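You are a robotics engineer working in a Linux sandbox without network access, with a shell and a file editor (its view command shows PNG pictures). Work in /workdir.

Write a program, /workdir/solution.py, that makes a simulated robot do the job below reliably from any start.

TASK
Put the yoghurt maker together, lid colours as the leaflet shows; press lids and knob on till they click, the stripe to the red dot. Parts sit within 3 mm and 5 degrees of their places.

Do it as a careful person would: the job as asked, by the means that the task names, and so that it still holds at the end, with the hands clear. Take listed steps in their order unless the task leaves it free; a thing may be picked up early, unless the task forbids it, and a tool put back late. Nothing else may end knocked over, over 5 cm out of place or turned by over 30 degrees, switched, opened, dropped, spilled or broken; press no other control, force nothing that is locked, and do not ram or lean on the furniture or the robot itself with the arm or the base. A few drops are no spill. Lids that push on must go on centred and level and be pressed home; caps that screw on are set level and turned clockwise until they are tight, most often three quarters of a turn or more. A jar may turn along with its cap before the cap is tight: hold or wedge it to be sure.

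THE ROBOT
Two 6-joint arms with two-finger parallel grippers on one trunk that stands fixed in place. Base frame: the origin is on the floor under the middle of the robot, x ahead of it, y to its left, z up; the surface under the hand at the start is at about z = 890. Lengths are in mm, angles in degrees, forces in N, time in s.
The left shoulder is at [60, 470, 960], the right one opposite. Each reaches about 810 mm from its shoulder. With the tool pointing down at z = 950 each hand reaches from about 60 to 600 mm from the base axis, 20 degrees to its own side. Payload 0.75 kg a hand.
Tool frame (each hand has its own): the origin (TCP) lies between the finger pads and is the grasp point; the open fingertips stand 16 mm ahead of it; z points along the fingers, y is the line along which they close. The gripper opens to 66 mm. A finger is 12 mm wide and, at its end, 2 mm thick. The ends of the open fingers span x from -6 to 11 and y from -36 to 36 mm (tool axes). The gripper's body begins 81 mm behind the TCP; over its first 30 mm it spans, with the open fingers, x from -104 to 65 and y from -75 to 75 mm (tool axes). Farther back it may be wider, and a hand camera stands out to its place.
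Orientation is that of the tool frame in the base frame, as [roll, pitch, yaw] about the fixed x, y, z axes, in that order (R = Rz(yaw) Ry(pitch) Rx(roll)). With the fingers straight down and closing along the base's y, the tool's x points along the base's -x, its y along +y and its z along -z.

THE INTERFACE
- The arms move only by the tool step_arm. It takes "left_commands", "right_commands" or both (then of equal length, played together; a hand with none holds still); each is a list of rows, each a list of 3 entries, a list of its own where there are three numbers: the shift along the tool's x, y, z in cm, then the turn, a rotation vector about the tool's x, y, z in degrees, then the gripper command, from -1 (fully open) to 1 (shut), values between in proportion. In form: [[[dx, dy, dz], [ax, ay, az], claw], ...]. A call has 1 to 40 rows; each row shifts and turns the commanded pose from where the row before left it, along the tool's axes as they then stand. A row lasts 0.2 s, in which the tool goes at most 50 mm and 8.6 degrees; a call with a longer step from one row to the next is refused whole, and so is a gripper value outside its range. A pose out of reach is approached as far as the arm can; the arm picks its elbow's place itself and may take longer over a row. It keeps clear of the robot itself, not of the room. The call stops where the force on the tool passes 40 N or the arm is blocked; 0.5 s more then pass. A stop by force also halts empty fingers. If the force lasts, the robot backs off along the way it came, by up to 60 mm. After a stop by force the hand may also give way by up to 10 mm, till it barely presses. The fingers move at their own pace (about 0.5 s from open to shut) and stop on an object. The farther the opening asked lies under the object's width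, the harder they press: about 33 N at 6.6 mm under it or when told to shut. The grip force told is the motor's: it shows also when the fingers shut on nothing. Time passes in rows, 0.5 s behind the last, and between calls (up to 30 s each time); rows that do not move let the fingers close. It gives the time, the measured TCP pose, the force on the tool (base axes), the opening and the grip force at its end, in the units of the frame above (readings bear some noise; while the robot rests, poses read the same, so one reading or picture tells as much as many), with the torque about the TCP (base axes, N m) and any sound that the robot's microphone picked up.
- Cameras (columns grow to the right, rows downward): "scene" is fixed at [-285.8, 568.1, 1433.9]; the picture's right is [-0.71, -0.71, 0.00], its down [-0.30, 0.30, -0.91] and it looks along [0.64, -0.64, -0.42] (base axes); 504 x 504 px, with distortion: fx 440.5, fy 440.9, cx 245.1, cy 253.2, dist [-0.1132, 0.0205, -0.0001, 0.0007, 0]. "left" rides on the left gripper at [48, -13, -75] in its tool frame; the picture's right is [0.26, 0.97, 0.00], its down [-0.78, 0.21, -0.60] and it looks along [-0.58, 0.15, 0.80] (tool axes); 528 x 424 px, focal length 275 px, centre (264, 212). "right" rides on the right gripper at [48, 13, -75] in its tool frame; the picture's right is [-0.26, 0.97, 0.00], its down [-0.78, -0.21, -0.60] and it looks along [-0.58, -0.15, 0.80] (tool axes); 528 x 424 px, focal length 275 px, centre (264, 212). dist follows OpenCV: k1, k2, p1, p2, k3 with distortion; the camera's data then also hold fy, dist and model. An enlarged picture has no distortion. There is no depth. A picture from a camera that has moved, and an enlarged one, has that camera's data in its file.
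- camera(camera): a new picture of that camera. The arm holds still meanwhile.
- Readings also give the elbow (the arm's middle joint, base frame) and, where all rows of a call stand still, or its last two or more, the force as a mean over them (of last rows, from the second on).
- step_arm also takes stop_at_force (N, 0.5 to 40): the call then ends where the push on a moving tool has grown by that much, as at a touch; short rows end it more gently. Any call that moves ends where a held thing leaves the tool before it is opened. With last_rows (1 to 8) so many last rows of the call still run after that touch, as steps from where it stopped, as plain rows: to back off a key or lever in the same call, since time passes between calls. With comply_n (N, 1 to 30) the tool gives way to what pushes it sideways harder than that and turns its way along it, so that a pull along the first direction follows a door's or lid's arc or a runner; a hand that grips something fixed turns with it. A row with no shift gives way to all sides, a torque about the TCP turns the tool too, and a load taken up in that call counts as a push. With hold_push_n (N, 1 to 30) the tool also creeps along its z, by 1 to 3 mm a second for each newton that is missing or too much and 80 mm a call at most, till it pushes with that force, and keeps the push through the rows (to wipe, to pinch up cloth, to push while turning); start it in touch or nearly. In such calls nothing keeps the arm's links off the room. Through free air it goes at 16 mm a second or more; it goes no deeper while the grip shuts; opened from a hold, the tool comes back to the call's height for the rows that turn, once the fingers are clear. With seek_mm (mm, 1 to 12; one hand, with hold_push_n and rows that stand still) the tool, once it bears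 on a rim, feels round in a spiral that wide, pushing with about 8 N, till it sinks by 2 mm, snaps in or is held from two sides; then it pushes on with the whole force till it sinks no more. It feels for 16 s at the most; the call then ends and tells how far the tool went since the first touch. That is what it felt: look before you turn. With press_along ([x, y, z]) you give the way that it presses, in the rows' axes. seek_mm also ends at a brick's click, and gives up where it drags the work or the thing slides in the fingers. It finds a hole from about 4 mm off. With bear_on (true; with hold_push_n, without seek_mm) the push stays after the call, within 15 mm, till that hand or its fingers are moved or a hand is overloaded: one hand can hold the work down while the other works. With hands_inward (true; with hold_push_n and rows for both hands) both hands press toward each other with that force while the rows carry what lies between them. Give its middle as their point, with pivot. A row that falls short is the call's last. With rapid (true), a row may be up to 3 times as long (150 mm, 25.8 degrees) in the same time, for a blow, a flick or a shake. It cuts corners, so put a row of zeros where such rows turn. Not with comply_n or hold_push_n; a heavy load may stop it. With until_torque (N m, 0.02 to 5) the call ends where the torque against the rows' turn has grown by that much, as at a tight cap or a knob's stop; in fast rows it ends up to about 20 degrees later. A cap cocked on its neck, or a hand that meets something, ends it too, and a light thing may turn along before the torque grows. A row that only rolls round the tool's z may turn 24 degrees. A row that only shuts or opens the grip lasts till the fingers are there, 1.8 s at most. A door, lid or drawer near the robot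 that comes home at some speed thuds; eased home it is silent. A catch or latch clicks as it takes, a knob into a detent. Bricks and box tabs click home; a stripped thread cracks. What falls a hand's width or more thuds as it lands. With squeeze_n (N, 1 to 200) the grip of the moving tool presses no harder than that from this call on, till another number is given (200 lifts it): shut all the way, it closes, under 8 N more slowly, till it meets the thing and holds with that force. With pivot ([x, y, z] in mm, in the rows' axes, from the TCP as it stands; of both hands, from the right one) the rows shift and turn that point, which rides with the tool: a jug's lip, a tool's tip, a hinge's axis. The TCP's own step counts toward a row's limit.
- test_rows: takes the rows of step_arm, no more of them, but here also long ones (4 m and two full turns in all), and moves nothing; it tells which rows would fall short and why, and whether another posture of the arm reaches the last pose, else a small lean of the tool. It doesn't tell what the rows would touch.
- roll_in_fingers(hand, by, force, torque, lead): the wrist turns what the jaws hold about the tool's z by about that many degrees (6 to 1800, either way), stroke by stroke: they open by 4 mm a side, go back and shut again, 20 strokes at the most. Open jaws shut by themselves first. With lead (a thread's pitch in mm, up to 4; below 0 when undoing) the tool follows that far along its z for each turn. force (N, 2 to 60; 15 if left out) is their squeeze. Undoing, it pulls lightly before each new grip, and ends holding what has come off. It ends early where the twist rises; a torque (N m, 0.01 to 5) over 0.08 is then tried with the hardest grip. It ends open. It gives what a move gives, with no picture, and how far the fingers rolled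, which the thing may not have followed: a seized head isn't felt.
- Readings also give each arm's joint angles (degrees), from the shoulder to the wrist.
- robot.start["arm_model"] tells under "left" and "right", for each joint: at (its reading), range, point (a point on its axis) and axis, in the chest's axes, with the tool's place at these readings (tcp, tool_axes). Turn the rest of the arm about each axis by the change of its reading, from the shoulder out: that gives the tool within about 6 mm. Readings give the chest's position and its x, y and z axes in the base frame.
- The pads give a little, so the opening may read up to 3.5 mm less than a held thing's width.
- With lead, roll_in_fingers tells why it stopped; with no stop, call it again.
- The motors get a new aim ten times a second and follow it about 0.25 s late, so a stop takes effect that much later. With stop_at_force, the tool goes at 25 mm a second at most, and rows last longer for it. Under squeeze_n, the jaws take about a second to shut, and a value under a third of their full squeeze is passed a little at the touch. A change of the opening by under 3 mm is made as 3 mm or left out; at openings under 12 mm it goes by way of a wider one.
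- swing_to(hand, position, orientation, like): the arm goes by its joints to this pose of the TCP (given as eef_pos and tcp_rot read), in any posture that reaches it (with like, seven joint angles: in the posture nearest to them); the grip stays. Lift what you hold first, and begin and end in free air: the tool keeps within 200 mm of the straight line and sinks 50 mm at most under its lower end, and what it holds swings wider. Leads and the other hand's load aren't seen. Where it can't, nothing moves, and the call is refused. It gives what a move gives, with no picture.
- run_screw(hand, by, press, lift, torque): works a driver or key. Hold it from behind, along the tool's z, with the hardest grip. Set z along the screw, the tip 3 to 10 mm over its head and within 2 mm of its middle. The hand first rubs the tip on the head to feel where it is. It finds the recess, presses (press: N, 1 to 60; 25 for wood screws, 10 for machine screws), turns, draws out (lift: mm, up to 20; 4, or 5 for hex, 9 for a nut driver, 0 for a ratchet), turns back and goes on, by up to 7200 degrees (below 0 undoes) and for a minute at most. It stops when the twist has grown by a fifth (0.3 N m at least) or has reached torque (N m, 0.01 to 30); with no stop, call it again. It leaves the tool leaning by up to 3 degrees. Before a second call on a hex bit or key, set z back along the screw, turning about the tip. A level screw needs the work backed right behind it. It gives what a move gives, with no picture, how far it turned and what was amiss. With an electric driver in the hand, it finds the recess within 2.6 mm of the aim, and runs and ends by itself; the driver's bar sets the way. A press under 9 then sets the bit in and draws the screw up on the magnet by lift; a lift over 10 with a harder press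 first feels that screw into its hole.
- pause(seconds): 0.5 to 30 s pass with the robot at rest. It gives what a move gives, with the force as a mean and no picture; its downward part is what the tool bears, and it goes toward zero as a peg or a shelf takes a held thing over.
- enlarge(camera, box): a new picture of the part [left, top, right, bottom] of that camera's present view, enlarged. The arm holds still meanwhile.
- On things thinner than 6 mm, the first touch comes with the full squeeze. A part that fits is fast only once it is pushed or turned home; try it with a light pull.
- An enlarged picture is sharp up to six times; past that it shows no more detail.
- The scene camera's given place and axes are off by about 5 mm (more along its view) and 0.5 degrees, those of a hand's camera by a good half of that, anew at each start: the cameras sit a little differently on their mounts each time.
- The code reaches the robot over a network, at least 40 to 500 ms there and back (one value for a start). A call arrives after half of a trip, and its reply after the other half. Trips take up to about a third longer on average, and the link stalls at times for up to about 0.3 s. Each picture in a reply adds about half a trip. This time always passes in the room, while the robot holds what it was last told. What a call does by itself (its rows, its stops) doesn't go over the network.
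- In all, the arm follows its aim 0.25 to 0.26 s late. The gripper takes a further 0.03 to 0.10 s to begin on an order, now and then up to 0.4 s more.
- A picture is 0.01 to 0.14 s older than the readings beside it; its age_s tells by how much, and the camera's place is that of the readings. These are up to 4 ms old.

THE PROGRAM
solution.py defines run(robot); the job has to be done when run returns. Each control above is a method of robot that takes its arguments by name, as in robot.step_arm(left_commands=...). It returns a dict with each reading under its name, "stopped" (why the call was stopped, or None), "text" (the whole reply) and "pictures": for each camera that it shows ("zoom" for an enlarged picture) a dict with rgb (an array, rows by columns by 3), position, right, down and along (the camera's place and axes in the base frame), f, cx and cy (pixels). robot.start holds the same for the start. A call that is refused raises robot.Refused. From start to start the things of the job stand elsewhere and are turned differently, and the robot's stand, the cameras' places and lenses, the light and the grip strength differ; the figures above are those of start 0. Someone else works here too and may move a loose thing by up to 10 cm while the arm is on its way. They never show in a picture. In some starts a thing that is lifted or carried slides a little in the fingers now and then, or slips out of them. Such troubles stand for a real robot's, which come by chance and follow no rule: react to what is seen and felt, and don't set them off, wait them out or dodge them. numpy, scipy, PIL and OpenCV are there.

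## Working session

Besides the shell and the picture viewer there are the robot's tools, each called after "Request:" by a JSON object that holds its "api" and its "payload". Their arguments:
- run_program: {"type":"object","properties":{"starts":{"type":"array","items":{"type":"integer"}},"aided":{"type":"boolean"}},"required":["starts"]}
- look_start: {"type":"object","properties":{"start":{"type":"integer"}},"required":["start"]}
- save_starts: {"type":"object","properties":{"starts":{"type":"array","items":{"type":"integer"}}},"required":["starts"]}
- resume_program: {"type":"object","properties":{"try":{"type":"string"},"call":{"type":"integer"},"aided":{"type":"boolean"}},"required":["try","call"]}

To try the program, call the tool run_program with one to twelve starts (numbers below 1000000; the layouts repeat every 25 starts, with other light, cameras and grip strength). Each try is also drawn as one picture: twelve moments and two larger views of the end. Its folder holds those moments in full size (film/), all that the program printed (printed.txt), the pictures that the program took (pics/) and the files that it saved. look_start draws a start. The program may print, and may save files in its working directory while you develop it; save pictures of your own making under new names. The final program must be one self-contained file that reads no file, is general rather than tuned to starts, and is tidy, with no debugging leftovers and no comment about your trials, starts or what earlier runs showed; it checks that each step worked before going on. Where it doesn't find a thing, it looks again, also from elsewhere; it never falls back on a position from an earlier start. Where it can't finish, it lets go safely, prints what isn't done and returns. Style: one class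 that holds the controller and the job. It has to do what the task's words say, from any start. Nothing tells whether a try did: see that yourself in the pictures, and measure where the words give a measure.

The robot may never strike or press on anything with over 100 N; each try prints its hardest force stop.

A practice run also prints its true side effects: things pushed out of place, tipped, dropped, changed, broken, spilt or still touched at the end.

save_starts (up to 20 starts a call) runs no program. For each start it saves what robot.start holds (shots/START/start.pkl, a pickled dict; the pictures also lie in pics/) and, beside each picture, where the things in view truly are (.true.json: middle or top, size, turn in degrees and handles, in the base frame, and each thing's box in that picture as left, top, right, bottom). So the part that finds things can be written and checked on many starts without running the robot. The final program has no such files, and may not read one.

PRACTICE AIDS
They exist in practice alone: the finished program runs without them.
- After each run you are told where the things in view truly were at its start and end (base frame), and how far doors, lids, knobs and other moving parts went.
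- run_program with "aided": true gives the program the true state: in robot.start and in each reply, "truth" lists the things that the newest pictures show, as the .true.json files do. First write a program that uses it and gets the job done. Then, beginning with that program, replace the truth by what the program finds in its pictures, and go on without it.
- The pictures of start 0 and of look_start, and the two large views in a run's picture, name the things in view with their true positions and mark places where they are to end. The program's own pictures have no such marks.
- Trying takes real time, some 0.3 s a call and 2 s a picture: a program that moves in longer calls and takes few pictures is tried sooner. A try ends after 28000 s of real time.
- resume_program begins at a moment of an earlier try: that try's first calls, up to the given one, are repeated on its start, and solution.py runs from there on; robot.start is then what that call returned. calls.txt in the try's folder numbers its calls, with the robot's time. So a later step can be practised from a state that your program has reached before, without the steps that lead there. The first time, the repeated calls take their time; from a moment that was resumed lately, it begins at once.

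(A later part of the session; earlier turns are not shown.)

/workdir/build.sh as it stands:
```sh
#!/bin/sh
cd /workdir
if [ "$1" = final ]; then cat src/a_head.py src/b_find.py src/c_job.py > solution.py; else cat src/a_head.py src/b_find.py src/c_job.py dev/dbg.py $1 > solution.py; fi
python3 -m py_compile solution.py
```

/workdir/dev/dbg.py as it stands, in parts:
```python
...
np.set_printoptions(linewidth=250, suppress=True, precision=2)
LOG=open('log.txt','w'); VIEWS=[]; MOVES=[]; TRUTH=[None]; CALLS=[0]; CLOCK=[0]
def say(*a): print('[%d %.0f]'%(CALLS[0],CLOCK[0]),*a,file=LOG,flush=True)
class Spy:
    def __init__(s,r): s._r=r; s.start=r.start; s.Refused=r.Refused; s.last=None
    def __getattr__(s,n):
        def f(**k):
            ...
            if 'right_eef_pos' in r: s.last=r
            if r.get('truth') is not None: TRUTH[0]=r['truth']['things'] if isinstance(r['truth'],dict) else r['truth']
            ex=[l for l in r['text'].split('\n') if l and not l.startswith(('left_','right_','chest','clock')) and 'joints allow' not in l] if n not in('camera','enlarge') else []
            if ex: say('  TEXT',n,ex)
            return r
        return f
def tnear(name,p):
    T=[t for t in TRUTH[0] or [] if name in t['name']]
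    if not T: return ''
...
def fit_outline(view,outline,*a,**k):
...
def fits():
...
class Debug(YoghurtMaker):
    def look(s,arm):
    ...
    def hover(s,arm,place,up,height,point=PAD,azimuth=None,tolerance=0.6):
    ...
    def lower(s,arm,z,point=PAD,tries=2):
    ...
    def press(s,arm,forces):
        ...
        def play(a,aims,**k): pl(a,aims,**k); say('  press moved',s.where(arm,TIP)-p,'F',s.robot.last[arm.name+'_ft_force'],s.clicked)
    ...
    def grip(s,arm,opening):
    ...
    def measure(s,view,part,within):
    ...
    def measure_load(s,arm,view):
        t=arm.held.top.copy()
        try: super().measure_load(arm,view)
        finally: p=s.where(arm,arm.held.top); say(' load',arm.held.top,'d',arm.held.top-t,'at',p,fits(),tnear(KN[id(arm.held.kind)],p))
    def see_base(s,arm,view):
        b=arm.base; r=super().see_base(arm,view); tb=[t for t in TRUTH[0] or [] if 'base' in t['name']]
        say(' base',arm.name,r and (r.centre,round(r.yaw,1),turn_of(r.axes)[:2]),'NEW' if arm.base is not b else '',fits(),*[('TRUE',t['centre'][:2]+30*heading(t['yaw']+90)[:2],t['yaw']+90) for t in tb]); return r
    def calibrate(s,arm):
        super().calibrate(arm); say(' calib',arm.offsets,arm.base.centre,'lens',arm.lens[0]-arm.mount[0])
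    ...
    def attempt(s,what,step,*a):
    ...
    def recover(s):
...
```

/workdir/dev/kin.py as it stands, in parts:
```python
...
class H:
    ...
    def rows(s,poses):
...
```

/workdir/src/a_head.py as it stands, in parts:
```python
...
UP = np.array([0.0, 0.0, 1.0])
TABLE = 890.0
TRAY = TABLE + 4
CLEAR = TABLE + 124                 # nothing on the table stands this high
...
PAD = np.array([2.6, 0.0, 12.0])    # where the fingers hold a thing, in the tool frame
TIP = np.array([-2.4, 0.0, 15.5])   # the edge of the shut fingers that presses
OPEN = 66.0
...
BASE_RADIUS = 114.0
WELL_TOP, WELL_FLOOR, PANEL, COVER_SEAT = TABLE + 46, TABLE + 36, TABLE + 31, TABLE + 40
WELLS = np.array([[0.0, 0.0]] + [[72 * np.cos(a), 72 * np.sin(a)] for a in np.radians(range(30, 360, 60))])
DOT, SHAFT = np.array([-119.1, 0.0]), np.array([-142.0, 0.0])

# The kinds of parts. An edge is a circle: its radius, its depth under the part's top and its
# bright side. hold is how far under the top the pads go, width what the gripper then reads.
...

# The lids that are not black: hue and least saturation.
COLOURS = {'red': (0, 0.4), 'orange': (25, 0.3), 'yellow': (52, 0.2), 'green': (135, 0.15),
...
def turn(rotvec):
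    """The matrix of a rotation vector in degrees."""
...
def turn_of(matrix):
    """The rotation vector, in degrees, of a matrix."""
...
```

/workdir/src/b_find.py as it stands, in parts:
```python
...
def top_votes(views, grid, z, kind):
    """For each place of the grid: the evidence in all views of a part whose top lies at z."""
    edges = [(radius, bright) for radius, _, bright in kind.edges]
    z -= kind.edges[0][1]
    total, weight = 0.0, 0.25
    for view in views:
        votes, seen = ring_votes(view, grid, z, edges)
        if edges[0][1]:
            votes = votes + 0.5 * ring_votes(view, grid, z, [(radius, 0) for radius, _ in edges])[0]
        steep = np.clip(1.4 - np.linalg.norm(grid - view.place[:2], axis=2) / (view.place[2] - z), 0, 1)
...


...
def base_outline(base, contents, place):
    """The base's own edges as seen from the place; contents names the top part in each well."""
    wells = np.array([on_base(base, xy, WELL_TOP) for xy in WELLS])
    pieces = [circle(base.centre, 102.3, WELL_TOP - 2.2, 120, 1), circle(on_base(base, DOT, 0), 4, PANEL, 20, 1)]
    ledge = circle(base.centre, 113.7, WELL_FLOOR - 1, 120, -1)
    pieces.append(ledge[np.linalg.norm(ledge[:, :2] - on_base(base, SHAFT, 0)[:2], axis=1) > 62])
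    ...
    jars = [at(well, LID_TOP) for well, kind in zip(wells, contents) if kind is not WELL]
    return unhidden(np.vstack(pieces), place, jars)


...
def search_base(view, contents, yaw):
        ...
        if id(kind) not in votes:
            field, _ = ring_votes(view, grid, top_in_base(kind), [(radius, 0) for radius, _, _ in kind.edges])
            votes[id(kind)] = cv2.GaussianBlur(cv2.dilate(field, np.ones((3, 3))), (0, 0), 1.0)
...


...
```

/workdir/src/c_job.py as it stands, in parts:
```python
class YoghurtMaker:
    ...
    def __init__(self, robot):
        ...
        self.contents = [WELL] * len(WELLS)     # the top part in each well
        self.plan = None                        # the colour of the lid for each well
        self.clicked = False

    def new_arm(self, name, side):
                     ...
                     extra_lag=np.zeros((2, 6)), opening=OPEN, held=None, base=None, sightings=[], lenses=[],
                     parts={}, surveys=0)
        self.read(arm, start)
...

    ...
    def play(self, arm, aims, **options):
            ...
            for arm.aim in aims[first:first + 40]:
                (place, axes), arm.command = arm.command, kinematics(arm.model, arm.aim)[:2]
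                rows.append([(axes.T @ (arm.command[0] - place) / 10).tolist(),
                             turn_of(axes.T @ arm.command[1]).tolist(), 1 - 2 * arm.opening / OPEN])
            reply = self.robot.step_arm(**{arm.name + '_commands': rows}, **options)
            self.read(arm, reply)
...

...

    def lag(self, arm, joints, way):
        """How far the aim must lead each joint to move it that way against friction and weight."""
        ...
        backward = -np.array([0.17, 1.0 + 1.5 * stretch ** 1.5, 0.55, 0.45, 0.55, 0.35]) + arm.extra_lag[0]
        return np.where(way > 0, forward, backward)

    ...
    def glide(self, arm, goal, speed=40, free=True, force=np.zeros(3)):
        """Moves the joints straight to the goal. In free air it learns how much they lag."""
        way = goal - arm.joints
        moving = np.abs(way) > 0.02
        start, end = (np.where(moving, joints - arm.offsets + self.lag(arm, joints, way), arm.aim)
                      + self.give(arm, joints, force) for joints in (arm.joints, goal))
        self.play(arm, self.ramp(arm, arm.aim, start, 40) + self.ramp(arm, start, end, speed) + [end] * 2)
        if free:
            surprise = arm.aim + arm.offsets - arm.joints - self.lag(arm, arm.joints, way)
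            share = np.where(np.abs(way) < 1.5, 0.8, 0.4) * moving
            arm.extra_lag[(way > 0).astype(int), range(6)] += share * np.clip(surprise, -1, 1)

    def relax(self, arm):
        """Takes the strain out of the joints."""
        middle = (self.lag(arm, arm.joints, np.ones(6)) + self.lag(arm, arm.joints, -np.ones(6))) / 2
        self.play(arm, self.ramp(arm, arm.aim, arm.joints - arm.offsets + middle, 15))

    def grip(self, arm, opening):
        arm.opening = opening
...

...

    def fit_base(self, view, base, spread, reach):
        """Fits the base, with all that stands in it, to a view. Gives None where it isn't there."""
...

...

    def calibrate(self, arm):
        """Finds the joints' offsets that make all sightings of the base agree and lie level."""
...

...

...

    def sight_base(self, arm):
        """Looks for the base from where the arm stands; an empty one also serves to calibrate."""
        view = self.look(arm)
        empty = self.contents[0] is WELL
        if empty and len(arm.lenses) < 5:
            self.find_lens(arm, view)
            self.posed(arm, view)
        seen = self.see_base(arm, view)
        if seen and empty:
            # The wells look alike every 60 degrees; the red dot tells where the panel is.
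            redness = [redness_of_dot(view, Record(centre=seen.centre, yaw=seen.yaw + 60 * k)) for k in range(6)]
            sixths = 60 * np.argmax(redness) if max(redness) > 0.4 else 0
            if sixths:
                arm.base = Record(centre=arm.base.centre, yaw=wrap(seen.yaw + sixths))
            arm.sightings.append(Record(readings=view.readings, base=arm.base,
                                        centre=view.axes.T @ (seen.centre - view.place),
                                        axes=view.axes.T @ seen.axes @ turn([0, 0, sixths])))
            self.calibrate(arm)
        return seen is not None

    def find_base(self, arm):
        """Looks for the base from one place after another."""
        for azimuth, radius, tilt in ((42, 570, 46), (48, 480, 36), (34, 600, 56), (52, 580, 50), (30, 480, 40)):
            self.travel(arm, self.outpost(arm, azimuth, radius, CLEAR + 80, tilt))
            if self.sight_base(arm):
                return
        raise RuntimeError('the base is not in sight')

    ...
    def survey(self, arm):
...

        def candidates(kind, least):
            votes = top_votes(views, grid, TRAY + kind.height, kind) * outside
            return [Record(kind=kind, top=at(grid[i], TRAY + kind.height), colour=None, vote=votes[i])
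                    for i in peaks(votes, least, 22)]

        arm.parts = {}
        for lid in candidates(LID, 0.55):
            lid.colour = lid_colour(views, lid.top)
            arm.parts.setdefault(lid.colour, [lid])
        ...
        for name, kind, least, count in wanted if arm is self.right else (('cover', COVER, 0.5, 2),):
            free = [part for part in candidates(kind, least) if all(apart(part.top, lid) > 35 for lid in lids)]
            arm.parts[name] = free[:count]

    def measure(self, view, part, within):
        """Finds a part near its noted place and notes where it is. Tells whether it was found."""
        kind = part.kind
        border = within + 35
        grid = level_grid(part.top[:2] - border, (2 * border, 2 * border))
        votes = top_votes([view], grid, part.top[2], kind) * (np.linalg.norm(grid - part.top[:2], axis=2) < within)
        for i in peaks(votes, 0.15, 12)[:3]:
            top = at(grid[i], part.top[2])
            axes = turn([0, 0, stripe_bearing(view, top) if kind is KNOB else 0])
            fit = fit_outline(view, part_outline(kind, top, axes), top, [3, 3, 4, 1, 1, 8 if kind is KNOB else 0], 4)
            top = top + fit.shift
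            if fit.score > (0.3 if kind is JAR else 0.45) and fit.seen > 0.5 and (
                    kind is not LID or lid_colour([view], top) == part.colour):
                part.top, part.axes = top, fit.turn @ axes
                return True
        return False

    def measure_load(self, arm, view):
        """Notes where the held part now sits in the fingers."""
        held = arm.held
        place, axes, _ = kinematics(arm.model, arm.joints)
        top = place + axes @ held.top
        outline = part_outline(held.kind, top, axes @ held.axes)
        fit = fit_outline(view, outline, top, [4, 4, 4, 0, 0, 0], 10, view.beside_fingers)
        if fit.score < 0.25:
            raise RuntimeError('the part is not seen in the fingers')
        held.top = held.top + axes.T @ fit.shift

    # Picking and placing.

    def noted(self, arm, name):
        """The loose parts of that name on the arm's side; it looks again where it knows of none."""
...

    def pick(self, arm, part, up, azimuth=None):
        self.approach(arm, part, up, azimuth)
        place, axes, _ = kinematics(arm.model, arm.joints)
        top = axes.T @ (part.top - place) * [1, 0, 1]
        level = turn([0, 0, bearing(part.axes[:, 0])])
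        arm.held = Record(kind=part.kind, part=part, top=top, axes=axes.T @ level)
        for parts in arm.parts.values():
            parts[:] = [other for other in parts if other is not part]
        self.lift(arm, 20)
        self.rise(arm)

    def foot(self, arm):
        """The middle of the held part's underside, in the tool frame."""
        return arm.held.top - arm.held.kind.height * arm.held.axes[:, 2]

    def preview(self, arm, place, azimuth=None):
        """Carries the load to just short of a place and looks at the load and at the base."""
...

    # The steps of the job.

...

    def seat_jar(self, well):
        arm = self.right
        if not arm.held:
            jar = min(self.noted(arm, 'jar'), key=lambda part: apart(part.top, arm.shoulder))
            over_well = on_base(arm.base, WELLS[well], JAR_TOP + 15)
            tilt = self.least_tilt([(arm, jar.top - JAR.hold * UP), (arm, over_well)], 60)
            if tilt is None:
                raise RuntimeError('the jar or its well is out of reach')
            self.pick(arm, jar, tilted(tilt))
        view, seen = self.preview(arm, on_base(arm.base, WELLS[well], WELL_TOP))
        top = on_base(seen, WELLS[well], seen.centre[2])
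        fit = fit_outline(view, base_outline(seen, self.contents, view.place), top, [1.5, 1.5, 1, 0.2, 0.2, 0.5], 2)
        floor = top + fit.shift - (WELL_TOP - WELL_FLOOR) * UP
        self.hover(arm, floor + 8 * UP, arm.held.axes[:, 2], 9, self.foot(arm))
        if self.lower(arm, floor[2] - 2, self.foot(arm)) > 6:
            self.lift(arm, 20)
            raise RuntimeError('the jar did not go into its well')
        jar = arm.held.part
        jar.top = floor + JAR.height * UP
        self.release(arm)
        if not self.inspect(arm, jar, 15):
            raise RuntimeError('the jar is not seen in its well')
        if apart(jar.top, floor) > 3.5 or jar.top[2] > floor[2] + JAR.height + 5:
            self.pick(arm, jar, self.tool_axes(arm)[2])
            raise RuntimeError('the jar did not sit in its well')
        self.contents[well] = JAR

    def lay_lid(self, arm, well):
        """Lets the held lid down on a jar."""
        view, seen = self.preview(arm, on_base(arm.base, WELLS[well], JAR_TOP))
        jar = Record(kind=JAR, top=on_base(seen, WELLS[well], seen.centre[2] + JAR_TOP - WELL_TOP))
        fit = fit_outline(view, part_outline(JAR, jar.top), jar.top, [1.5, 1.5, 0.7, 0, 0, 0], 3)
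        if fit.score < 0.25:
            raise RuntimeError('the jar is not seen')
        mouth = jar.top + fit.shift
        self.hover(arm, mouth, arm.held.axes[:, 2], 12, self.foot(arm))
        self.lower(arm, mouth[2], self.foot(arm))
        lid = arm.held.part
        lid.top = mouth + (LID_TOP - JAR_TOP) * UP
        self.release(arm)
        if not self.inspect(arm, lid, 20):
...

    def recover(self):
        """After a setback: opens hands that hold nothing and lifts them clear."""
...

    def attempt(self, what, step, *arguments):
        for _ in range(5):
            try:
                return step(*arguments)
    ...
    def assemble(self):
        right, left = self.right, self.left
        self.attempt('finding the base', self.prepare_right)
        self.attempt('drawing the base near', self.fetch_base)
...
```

```bash
cd /workdir; python3 - <<'E'
def sub(s,a,b,n=1):
    assert s.count(a)>=1,a
    return s.replace(a,b) if n==0 else s.replace(a,b,n)
def between(s,a,b,new):
    i=s.index(a); j=s.index(b,i) if b else len(s)
    return s[:i]+new+s[j:]
s=open('src/a_head.py').read()
s=sub(s,"WELL_TOP, WELL_FLOOR, PANEL, COVER_SEAT = TABLE + 46, TABLE + 36, TABLE + 31, TABLE + 40","WELL_TOP, FLOOR, PANEL = TABLE + 46, TABLE + 36, TABLE + 31")
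s=between(s,"# The kinds of parts.","# The lids that are not black",'''# The kinds of parts. A part is found by its rim (radii and bright sides) and measured by its edges
# (radius, depth under the top, bright side). hold is how far under the top the pads go, width what
# the gripper then reads, opening how far it opens to take the part.
WELL = Record(rim=((26.0, 1), (28.8, -1)), edges=((26.0, 1.6, 1), (28.8, 0.0, -1)),
              hold=4.5, width=55.5, opening=OPEN)
JAR = Record(rim=((20.6, 1), (23.2, -1)), edges=((19.9, 0.0, 1),),
             radius=25, height=68, hold=17, width=48.8, opening=62)
LID = Record(rim=((25.9, 0),), edges=((25.9, 0.5, 0),),
             radius=26, height=13, hold=5.5, width=50.1, opening=OPEN)
KNOB = Record(rim=((17.2, 1),), edges=((17.2, 14.0, 1),),
              radius=17, height=24.5, hold=9, width=9.5, opening=26)
COVER = Record(rim=((16.1, -1),), edges=((16.1, 0.5, -1),),
               radius=17, height=109, hold=11, width=31, opening=56)
JAR_TOP = FLOOR + JAR.height
LID_TOP = JAR_TOP + 4

''')
open('src/a_head.py','w').write(s)

s=open('src/b_find.py').read()
s=s.replace('WELL_FLOOR','FLOOR')
s=sub(s,"    edges = [(radius, bright) for radius, _, bright in kind.edges]\n","")
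s=sub(s,"ring_votes(view, grid, z, edges)\n        if edges[0][1]:","ring_votes(view, grid, z, kind.rim)\n        if kind.rim[0][1]:")
s=sub(s,"[(radius, 0) for radius, _ in edges])[0]","[(radius, 0) for radius, _ in kind.rim])[0]")
s=sub(s,"[(radius, 0) for radius, _, _ in kind.edges])","[(radius, 0) for radius, _ in kind.rim])")
s=sub(s,'''    return unhidden(np.vstack(pieces), place, jars)
''','''    lids = [part_outline(LID, at(well, LID_TOP - 1)) for well, kind in zip(wells, contents) if kind is LID]
    return np.vstack([unhidden(np.vstack(pieces), place, jars)] + lids)
''')
s=sub(s,'''"""The base's own edges as seen from the place; contents names the top part in each well."""''','''"""The edges of the base and its lids as seen from the place; contents names each well's top part."""''')
open('src/b_find.py','w').write(s)

s=open('src/c_job.py').read()
s=sub(s,"        self.plan = None ","        self.spots = WELLS.copy()               # where in the base each jar stands\n        self.plan = None ")
s=sub(s,"parts={}, surveys=0)","parts={}, vacated=[], surveys=0)")
s=sub(s,'''                (place, axes), arm.command = arm.command, kinematics(arm.model, arm.aim)[:2]
                rows.append([(axes.T @ (arm.command[0] - place) / 10).tolist(),
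                             turn_of(axes.T @ arm.command[1]).tolist(), 1 - 2 * arm.opening / OPEN])
''','''                # The robot takes two decimals; what is rounded off goes into the next row.
                (place, axes), goal = arm.command, kinematics(arm.model, arm.aim)
                shift, spin = (axes.T @ (goal[0] - place) / 10).round(2), turn_of(axes.T @ goal[1]).round(2)
                arm.command = place + axes @ shift * 10, axes @ turn(spin)
                rows.append([shift.tolist(), spin.tolist(), 1 - 2 * arm.opening / OPEN])
''')
s=sub(s,'''    def lag(self, arm, joints, way):''','''    def take_over(self, arm):
        """Makes the pose that the arm starts in its commanded pose."""
        start = self.robot.start
        self.read(arm, self.robot.swing_to(hand=arm.name, position=start[arm.name + '_eef_pos'],
                                           orientation=start[arm.name + '_tcp_rot'],
                                           like=start[arm.name + '_joint angles']))

    def lag(self, arm, joints, way):''')
s=sub(s,"        return np.where(way > 0, forward, backward)","        return np.where(way > 0, forward, np.where(way < 0, backward, (forward + backward) / 2))")
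s=between(s,"        way = goal - arm.joints\n","    def grip(self",'''        way = goal - arm.joints
        way[np.abs(way) < 0.02] = 0
        start, end = (joints - arm.offsets + self.lag(arm, joints, way) + self.give(arm, joints, force)
                      for joints in (arm.joints, goal))
        self.play(arm, self.ramp(arm, arm.aim, start, 40) + self.ramp(arm, start, end, speed) + [end] * 2)
        if free:
            surprise = arm.aim + arm.offsets - arm.joints - self.lag(arm, arm.joints, way)
            share = np.where(np.abs(way) < 1.5, 0.6, 0.3) * (way != 0)
            arm.extra_lag[(way > 0).astype(int), range(6)] += share * np.clip(surprise, -1, 1)

    def relax(self, arm):
        """Takes the strain out of the joints."""
        self.play(arm, self.ramp(arm, arm.aim, arm.joints - arm.offsets + self.lag(arm, arm.joints, np.zeros(6)), 15))

''')
s=between(s,"    def fit_base(self","    def calibrate(self",'''    def fit_base(self, view, base, spread):
        """Fits the base to a view. Gives its place, yaw and axes, or None where it isn't there."""
        outline = base_outline(base, self.contents, view.place)
        fit = fit_outline(view, outline, base.centre, spread)
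        if fit.score < 0.45 or fit.seen * len(outline) < 25:
            return None
        axes = fit.turn @ turn([0, 0, base.yaw])
        return Record(centre=base.centre + fit.shift, yaw=bearing(axes[:, 0]), axes=axes)

    def confirm_base(self, arm, view):
        """The base as this view shows it, or None unless it stands where it was noted."""
        seen = self.fit_base(view, arm.base, [3, 3, 0, 0, 0, 0.1])
        return seen if seen and apart(seen.centre, arm.base.centre) < 3.5 else None

''')
s=between(s,"    def sight_base(self","    def find_base(self",'''    def sight_base(self, arm):
        """Looks for the base from where the arm stands; an empty one also serves to calibrate."""
        view = self.look(arm)
        empty = self.contents[0] is WELL and not arm.held
        if empty and len(arm.lenses) < 5:
            self.find_lens(arm, view)
            self.posed(arm, view)
        rough = len(arm.sightings) < 2
        spread = [10, 10, 15, 5, 5, 5] if rough else [4, 4, 3, 0.7, 0.7, 2] if empty else [4, 4, 0, 0, 0, 2]
        seen = arm.base and self.fit_base(view, arm.base, spread)
        moved = not seen or not rough and apart(seen.centre, arm.base.centre) > 4
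        seen = seen or self.fit_base(view, search_base(view, self.contents, arm.base.yaw if arm.base else 0), spread)
        if not seen:
            return False
        # The wells look alike every 60 degrees; the red dot tells where the panel is.
        redness = [redness_of_dot(view, Record(centre=seen.centre, yaw=seen.yaw + 60 * k)) for k in range(6)]
        sixths = 60 * np.argmax(redness) if empty and max(redness) > 0.4 else 0
        if moved or sixths or not empty:
            arm.base = Record(centre=at(seen.centre, WELL_TOP), yaw=wrap(seen.yaw + sixths))
        if empty:
            arm.sightings.append(Record(readings=view.readings, base=arm.base,
                                        centre=view.axes.T @ (seen.centre - view.place),
                                        axes=view.axes.T @ seen.axes @ turn([0, 0, sixths])))
            self.calibrate(arm)
        return True

''')
s=between(s,"    def measure(self","    def measure_load(self",'''    def measure(self, view, part, within):
        """Finds a part near its noted place and notes where it is. Tells whether it was found."""
        kind = part.kind
        border = within + 35
        grid = level_grid(part.top[:2] - border, (2 * border, 2 * border))
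        votes = top_votes([view], grid, part.top[2], kind) * (np.linalg.norm(grid - part.top[:2], axis=2) < within)
        spread = [3, 3, 0.2 if kind is JAR and part.top[2] < JAR_TOP - 10 else 4, 0, 0, 8 if kind is KNOB else 0]
        for i in peaks(votes, 0.15, 12)[:3]:
            top = at(grid[i], part.top[2])
            axes = turn([0, 0, stripe_bearing(view, top) if kind is KNOB else 0])
            fit = fit_outline(view, part_outline(kind, top, axes), top, spread, 4)
            top = top + fit.shift
            if fit.score > (0.26 if kind is JAR else 0.45) and fit.seen > 0.5 and (
                    kind is not LID or lid_colour([view], top) == part.colour):
                part.top, part.axes = top, fit.turn @ axes
                return True
        return False

''')
s=between(s,"    def measure_load(self","    # Picking and placing.",'''    def measure_load(self, arm, view):
        """Notes where the held part now sits in the fingers; tells how far it has slid."""
        held = arm.held
        place, axes, _ = kinematics(arm.model, arm.joints)
        top = place + axes @ held.top
        outline = part_outline(held.kind, top, axes @ held.axes)
        fit = fit_outline(view, outline, top, [4, 4, 4, 0, 0, 0], 10, view.beside_fingers)
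        if abs(arm.width - held.kind.width) > 4 or fit.score < 0.3:
            raise RuntimeError('the part is not seen in the fingers')
        held.top = held.top + axes.T @ fit.shift
        self.posed(arm, view)
        return apart(fit.shift, (0, 0))

''')
s=between(s,"    def pick(self","    def foot(self",'''    def pick(self, arm, part, up, azimuth=None):
        self.approach(arm, part, up, azimuth)
        place, axes, _ = kinematics(arm.model, arm.joints)
        top = axes.T @ (part.top - place) * [1, 0, 1]
        level = turn([0, 0, bearing(part.axes[:, 0])])
        arm.held = Record(kind=part.kind, part=part, top=top, axes=axes.T @ level)
        for parts in arm.parts.values():
            parts[:] = [other for other in parts if other is not part]
        if part.top[2] < TRAY + part.kind.height + 12:
            part.home = part.top
            arm.vacated.append(part.top)
        self.lift(arm, 20)
        self.rise(arm)

''')
s=between(s,"    def preview(self","    # The steps of the job.",'''    def carry_over(self, arm, spot, z, azimuth=None, tolerance=0.6):
        """Holds the load just over a spot of the base, ready to be lowered; gives that place."""
        place = on_base(arm.base, spot, z)
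        radial = bearing(place - arm.shoulder)
        for back, aside in ((55, 0), (75, 25), (35, -30)):
            station = at(place - back * heading(radial) + aside * heading(radial + 90), self.carry_level(arm) + 5)
            self.travel(arm, self.posture(arm, station, arm.held.axes[:, 2], PAD, azimuth))
            view = self.look(arm)
            self.measure_load(arm, view)
            seen = self.confirm_base(arm, view)
            if seen:
                break
        else:
            self.find_base(arm)
            self.study_base(arm, ((0, -20, 60, 35),))
            raise RuntimeError('the base had moved')
        place = on_base(seen, spot, z)
        for _ in range(3):
            self.hover(arm, place, arm.held.axes[:, 2], 12, self.foot(arm), azimuth, tolerance)
            if self.measure_load(arm, self.look(arm)) < 1.5 * tolerance:
                break
        return place

    def release(self, arm):
        """Lets the load go and gives its record."""
        held, arm.held = arm.held, None
        held.part.top = self.where(arm, held.top)
        self.grip(arm, held.kind.opening)
        self.lift(arm, 25)
        return held.part

    def set_aside(self, arm):
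        """Puts the load down where a part stood before, so that it can be taken afresh."""
        held = arm.held
        self.rise(arm)
        place = at(held.part.home if held.part.home is not None else arm.vacated[0], TRAY + 6)
        azimuth = bearing(place - arm.shoulder) + wrap(bearing(self.tool_axes(arm)[:, 0] * [1, 1, 0])
                                                       - bearing(self.where(arm) - arm.shoulder))
        self.hover(arm, place, held.axes[:, 2], 12, self.foot(arm), azimuth, 2.0)
        self.lower(arm, TRAY, self.foot(arm), 1)
        part = self.release(arm)
        part.top, part.well = at(part.top, TRAY + held.kind.height), None
        arm.parts.setdefault(part.name, []).insert(0, part)

    def inspect(self, arm, part, within):
        """Looks from above for a part in the base; gives its place in the base's axes."""
        self.rise(arm, part.top[2] + 40)
        view = self.look(arm)
        seen = self.confirm_base(arm, view)
        if not seen or not self.measure(view, part, within):
            return None
        return (turn([0, 0, -seen.yaw]) @ (part.top - seen.centre))[:2]

''')
s=s.replace("part.colour","part.name").replace("lid.colour","lid.name")
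s=sub(s,'''        def candidates(kind, least):''','''        def candidates(name, kind, least):''')
s=sub(s,"Record(kind=kind, top=at(grid[i], TRAY + kind.height), colour=None, vote=votes[i])","Record(name=name, kind=kind, top=at(grid[i], TRAY + kind.height), home=None, well=None, vote=votes[i])")
s=sub(s,"candidates(LID, 0.55)","candidates(None, LID, 0.55)")
s=sub(s,"in candidates(kind, least) if","in candidates(name, kind, least) if")
s=between(s,"    def seat_jar(self","    def recover(self",'''    def seat_jar(self, well):
        arm = self.right
        if not arm.held:
            jar = min(self.noted(arm, 'jar'), key=lambda part: apart(part.top, arm.shoulder))
            over_well = on_base(arm.base, WELLS[well], JAR_TOP + 15)
            tilt = self.least_tilt([(arm, jar.top - JAR.hold * UP), (arm, over_well)], 60)
            if tilt is None:
                raise RuntimeError('the jar or its well is out of reach')
            self.pick(arm, jar, tilted(tilt))
        self.carry_over(arm, WELLS[well], FLOOR + 7)
        if self.lower(arm, FLOOR - 4, self.foot(arm)) > 7:
            self.lift(arm, 20)
            self.set_aside(arm)
            raise RuntimeError('the jar did not go into its well')
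        jar = self.release(arm)
        self.contents[well] = JAR
        spot = self.inspect(arm, jar, 15)
        if spot is None or apart(spot, WELLS[well]) > 3 or jar.top[2] > JAR_TOP + 5:
            self.contents[well] = WELL
            self.pick(arm, jar, self.tool_axes(arm)[2])
            self.set_aside(arm)
            raise RuntimeError('the jar did not sit in its well')
        self.spots[well] = spot

    def lay_lid(self, arm, well):
        """Lets the held lid down on a jar and leaves it to the right arm."""
        self.carry_over(arm, self.spots[well], JAR_TOP)
        self.lower(arm, JAR_TOP - 1, self.foot(arm))
        lid = self.release(arm)
        lid.well, lid.pressed = well, False
        lid.home = lid.home if arm is self.right else None
        self.laid = lid

    def lid_tilt(self, arm, *places):
        return tilted(self.least_tilt([(arm, place) for place in places], 44) or 44)

    def hand_over(self, well):
        """The left arm lays a lid on its jar, or on a nearer open one for the right arm to take."""
        left, colour = self.left, self.plan[well]
        self.park(self.right)
        tops = [on_base(left.base, xy, JAR_TOP + 20) for xy in WELLS]
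        if self.least_tilt([(left, tops[well])], 40) is None:
            well = min((i for i, kind in enumerate(self.contents) if kind is JAR),
                       key=lambda i: apart(tops[i], left.shoulder))
        if not left.held:
            lid = self.noted(left, colour)[0]
            self.pick(left, lid, self.lid_tilt(left, lid.top, tops[well]))
        self.lay_lid(left, well)
        self.park(left)

    def check_lid(self):
        """Looks at the lid that lies loose on a jar; one that lies askew is set aside."""
        arm, lid = self.right, self.laid
        lid.top = on_base(arm.base, self.spots[lid.well], LID_TOP)
        up = self.lid_tilt(arm, lid.top + 20 * UP)
        self.travel(arm, self.swung(arm, self.posture(arm, lid.top, up), LID_TOP + 40))
        spot = self.inspect(arm, lid, 25)
        if spot is None:
            self.find_base(arm)
            raise RuntimeError('the lid is not seen on its jar')
        if lid.pressed or apart(spot, self.spots[lid.well]) > 3 or lid.top[2] > LID_TOP + 3:
            self.pick(arm, lid, up)
            self.laid = None
            self.set_aside(arm)
            raise RuntimeError('the lid lay askew')

    def fit_lid(self, well):
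        right, left, colour = self.right, self.left, self.plan[well]
        over_jar = on_base(right.base, WELLS[well], JAR_TOP + 20)
        if not self.laid and not right.held and not right.parts.get(colour) and (left.held or left.parts.get(colour)):
            self.hand_over(well)
        if self.laid and self.laid.well != well:
            self.check_lid()
            self.pick(right, self.laid, self.lid_tilt(right, self.laid.top, over_jar))
            self.laid = None
        if not self.laid:
            if not right.held:
                lid = self.noted(right, colour)[0]
                self.pick(right, lid, self.lid_tilt(right, lid.top, over_jar))
            self.lay_lid(right, well)
        if not self.clicked:
            self.check_lid()
            self.grip(right, 0)
            self.hover(right, self.laid.top, self.lid_tilt(right, over_jar), 12, TIP, tolerance=1.0)
            self.lower(right, LID_TOP - 2, TIP, 1)
            self.laid.pressed = True
            self.press(right, (20, 26))
            self.lift(right, 30)
            self.grip(right, OPEN)
        if not self.clicked:
            raise RuntimeError('the lid did not click')
        self.contents[well], self.laid = LID, None

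    def fit_knob(self):
        arm, down = self.right, tilted(0)
        if not arm.held:
            knob = self.noted(arm, 'knob')[0]
            self.travel(arm, self.posture(arm, knob.top + 50 * UP, tilted(34)))
            if not self.measure(self.look(arm), knob, 45):
                arm.parts['knob'].pop(0)
                raise RuntimeError('the knob is not where it was seen')
            # The camera's side of the hand goes over the end of the bar that has no stripe.
            radial = bearing(knob.top - arm.shoulder)
            roll = wrap(bearing(knob.axes[:, 0]) - radial)
            self.pick(arm, knob, down, radial + 180 + np.clip(roll, -168, 168))
        self.carry_over(arm, SHAFT, PANEL + 8, arm.base.yaw - bearing(arm.held.axes[:, 0] * [1, -1, 0]), 0.4)
        self.lower(arm, PANEL, self.foot(arm))
        self.look(arm)
        self.press(arm, (10, 18, 26))
        self.look(arm)
        if not self.clicked:
            self.lift(arm, 30)
            raise RuntimeError('the knob did not click')
        knob = self.release(arm)
        self.inspect(arm, knob, 15)

    def fit_cover(self):
        arm = self.left
        if not arm.held:
            cover = self.noted(arm, 'cover')[0]
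            over_base = at(arm.base.centre, CLEAR + COVER.height - COVER.hold)
            self.pick(arm, cover, tilted(self.least_tilt([(arm, cover.top), (arm, over_base)], 62) or 62))
        self.carry_over(arm, WELLS[0], FLOOR + 8)
        self.lower(arm, FLOOR - 3, self.foot(arm))
        self.look(arm)
        cover = self.release(arm)
        self.inspect(arm, cover, 20)

''')
s=sub(s,"        self.clicked = False\n","        self.laid = None                        # the lid that lies loose on a jar\n        self.clicked = False\n")
s=sub(s,"    def attempt(self, what, step, *arguments):\n","    def attempt(self, what, step, *arguments):\n        self.clicked = False\n")
s=sub(s,"        self.attempt('finding the base', self.prepare_right)","        self.take_over(right)\n        self.take_over(left)\n        self.attempt('finding the base', self.prepare_right)")
open('src/c_job.py','w').write(s)

s=open('dev/dbg.py').read()
s=between(s,"    def see_base(s","    def calibrate(s",'''    def fit_base(s,view,base,spread):
        r=super().fit_base(view,base,spread); tb=[t for t in TRUTH[0] or [] if 'base' in t['name']]
        say(' base',r and (r.centre,round(r.yaw,1),turn_of(r.axes)[:2]),fits(),*[('TRUE',t['centre'][:2]+30*heading(t['yaw']+90)[:2],t['yaw']+90) for t in tb]); return r
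    def release(s,arm):
        say(' release foot',s.where(arm,s.foot(arm))); return super().release(arm)
    def inspect(s,arm,part,within):
        r=super().inspect(arm,part,within); say(' spot',r); return r
''')
s=sub(s,"try: super().measure_load(arm,view)","try: return super().measure_load(arm,view)")
s=sub(s,"            ex=[l for","""            if r.get('truth') is not None:
                for t in TRUTH[0]:
                    o=KNOWN.setdefault(t['name'],[])
                    if not any(np.linalg.norm(np.array(t['centre'])-c)<8 for c in o):
                        if CALLS[0]>1 and t['foot_top_z'][0]<900 and (len(o)>=(7 if t['name']=='yoghurt jar' else 1)): say('  #NEWPLACE',t['name'],t['centre'],t['yaw'],t['tilt'])
                        o.append(np.array(t['centre']))
            ex=[l for""")
s=sub(s,"CLOCK=[0]\n","CLOCK=[0]; KNOWN={}\n")
s=sub(s,"s.Refused=r.Refused; s.last=None","s.Refused=r.Refused; s.last=None; t=r.start.get('truth') or []; [KNOWN.setdefault(x['name'],[]).append(np.array(x['centre'])) for x in (t['things'] if isinstance(t,dict) else t)]")
open('dev/dbg.py','w').write(s)
E
cat > dev/x_kc.py <<'E'
def _asm(self):
    right, left = self.right, self.left
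    self.take_over(right); self.take_over(left)
    self.attempt('finding the base', self.prepare_right)
    self.attempt('drawing the base near', self.fetch_base)
    self.attempt('finding the base', self.prepare_left)
    try: self.attempt('the knob', self.fit_knob)
    except RuntimeError: pass
    self.park(right)
    self.attempt('the cover', self.fit_cover)
    self.park(left)
Debug.assemble=_asm
E
./build.sh dev/x_kc.py; python3 -m pyflakes solution.py 2>/dev/null | head
```

```text
(no output)
```

Request:
{"api": "run_program", "payload": {"starts": [0,1], "aided": true}}

```text
start 0: the program ran to its end; ended at 444 s after 213 calls; force stops 0; side effects: ym knob on the floor; picture: runs/018_start0/film.png
truly, at the start (base frame, mm): yoghurt maker base middle [533.0, -65.0, 913.0], turned -89.0 degrees; yoghurt jar middle [625.0, -265.0, 928.0], turned -90.0 degrees; yoghurt jar middle [625.0, -350.0, 928.0], turned -90.0 degrees; yoghurt jar middle [637.0, -437.0, 928.0], turned -36.0 degrees; yoghurt jar middle [545.0, -265.0, 928.0], turned -90.0 degrees; yoghurt jar middle [545.0, -350.0, 928.0], turned -90.0 degrees; yoghurt jar middle [544.0, -460.0, 928.0], turned -179.0 degrees; yoghurt jar middle [465.0, -265.0, 928.0], turned -90.0 degrees; yoghurt maker cover middle [552.0, 242.0, 948.0], turned -85.0 degrees; red jar lid middle [374.0, 316.0, 900.0], turned -85.0 degrees; orange jar lid middle [385.0, -265.0, 900.0], turned -90.0 degrees; yellow jar lid middle [391.0, 136.0, 900.0], turned -85.0 degrees; green jar lid middle [366.0, -426.0, 900.0], turned 35.0 degrees; blue jar lid middle [468.0, -461.0, 900.0], turned 67.0 degrees; purple jar lid middle [392.0, 218.0, 900.0], turned -113.0 degrees; black jar lid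 middle [385.0, -350.0, 900.0], turned -90.0 degrees
truly, at the end (base frame, mm): yoghurt maker base middle [448.0, -56.0, 913.0], turned -88.0 degrees; yoghurt jar middle [625.0, -265.0, 928.0], turned -90.0 degrees; yoghurt jar middle [625.0, -350.0, 928.0], turned -90.0 degrees; yoghurt jar middle [637.0, -437.0, 928.0], turned -36.0 degrees; yoghurt jar middle [545.0, -265.0, 928.0], turned -90.0 degrees; yoghurt jar middle [545.0, -350.0, 928.0], turned -90.0 degrees; yoghurt jar middle [544.0, -460.0, 928.0], turned -179.0 degrees; yoghurt jar middle [465.0, -265.0, 928.0], turned -90.0 degrees; yoghurt maker cover middle [478.0, -56.0, 981.0], turned -112.0 degrees; orange jar lid middle [385.0, -265.0, 900.0], turned -90.0 degrees; yellow jar lid middle [391.0, 136.0, 900.0], turned -85.0 degrees; green jar lid middle [366.0, -426.0, 900.0], turned 35.0 degrees; blue jar lid middle [468.0, -461.0, 900.0], turned 67.0 degrees; black jar lid middle [385.0, -350.0, 900.0], turned -90.0 degrees; timer knob middle [-38.0, -562.0, 12.0], turned -150.0 degrees; beige draining tray middle [505.0, -350.0, 895.0], turned -90.0 degrees
the knob: the fingers shut to 0.0 mm
the knob: the fingers shut to 0.0 mm
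the knob: the right arm stopped: stopped in row 4 (right hand): the held thing left the tool; the commanded pose is now the measured one
the knob: the part is not where it was seen
the knob: the right arm stopped: stopped in row 4 (right hand): the held thing left the tool; the commanded pose is now the measured one

start 1: the program ran to its end; ended at 241 s after 144 calls; force stops 0; side effects: none; picture: runs/018_start1/film.png
truly, at the start (base frame, mm): yoghurt maker base middle [468.0, -20.0, 913.0], turned -88.0 degrees; yoghurt jar middle [625.0, -215.0, 928.0], turned -90.0 degrees; yoghurt jar middle [625.0, -300.0, 928.0], turned -90.0 degrees; yoghurt jar middle [625.0, -385.0, 928.0], turned -90.0 degrees; yoghurt jar middle [545.0, -215.0, 928.0], turned -90.0 degrees; yoghurt jar middle [545.0, -300.0, 928.0], turned -90.0 degrees; yoghurt jar middle [550.0, -403.0, 928.0], turned -80.0 degrees; yoghurt jar middle [465.0, -215.0, 928.0], turned -90.0 degrees; yoghurt maker cover middle [551.0, 273.0, 948.0], turned -89.0 degrees; red jar lid middle [379.0, 360.0, 900.0], turned -89.0 degrees; orange jar lid middle [385.0, -215.0, 900.0], turned -90.0 degrees; yellow jar lid middle [382.0, 180.0, 900.0], turned -89.0 degrees; green jar lid middle [385.0, -385.0, 900.0], turned -90.0 degrees; blue jar lid middle [465.0, -385.0, 900.0], turned -90.0 degrees; purple jar lid middle [359.0, 290.0, 900.0], turned 91.0 degrees; black jar lid middle [385.0, -300.0, 900.0], turned -90.0 degrees
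truly, at the end (base frame, mm): yoghurt maker base middle [425.0, -46.0, 913.0], turned -86.0 degrees; yoghurt jar middle [625.0, -215.0, 928.0], turned -90.0 degrees; yoghurt jar middle [625.0, -300.0, 928.0], turned -90.0 degrees; yoghurt jar middle [625.0, -385.0, 928.0], turned -90.0 degrees; yoghurt jar middle [545.0, -215.0, 928.0], turned -90.0 degrees; yoghurt jar middle [545.0, -300.0, 928.0], turned -90.0 degrees; yoghurt jar middle [550.0, -403.0, 928.0], turned -80.0 degrees; yoghurt jar middle [465.0, -215.0, 928.0], turned -90.0 degrees; yoghurt maker cover middle [455.0, -44.0, 981.0], turned -119.0 degrees; red jar lid middle [379.0, 360.0, 900.0], turned -89.0 degrees; orange jar lid middle [385.0, -215.0, 900.0], turned -90.0 degrees; yellow jar lid middle [382.0, 180.0, 900.0], turned -89.0 degrees; green jar lid middle [385.0, -385.0, 900.0], turned -90.0 degrees; blue jar lid middle [465.0, -385.0, 900.0], turned -90.0 degrees; purple jar lid middle [359.0, 290.0, 900.0], turned 91.0 degrees; black jar lid middle [385.0, -300.0, 900.0], turned -90.0 degrees
the cover: the part is not where it was seen
```

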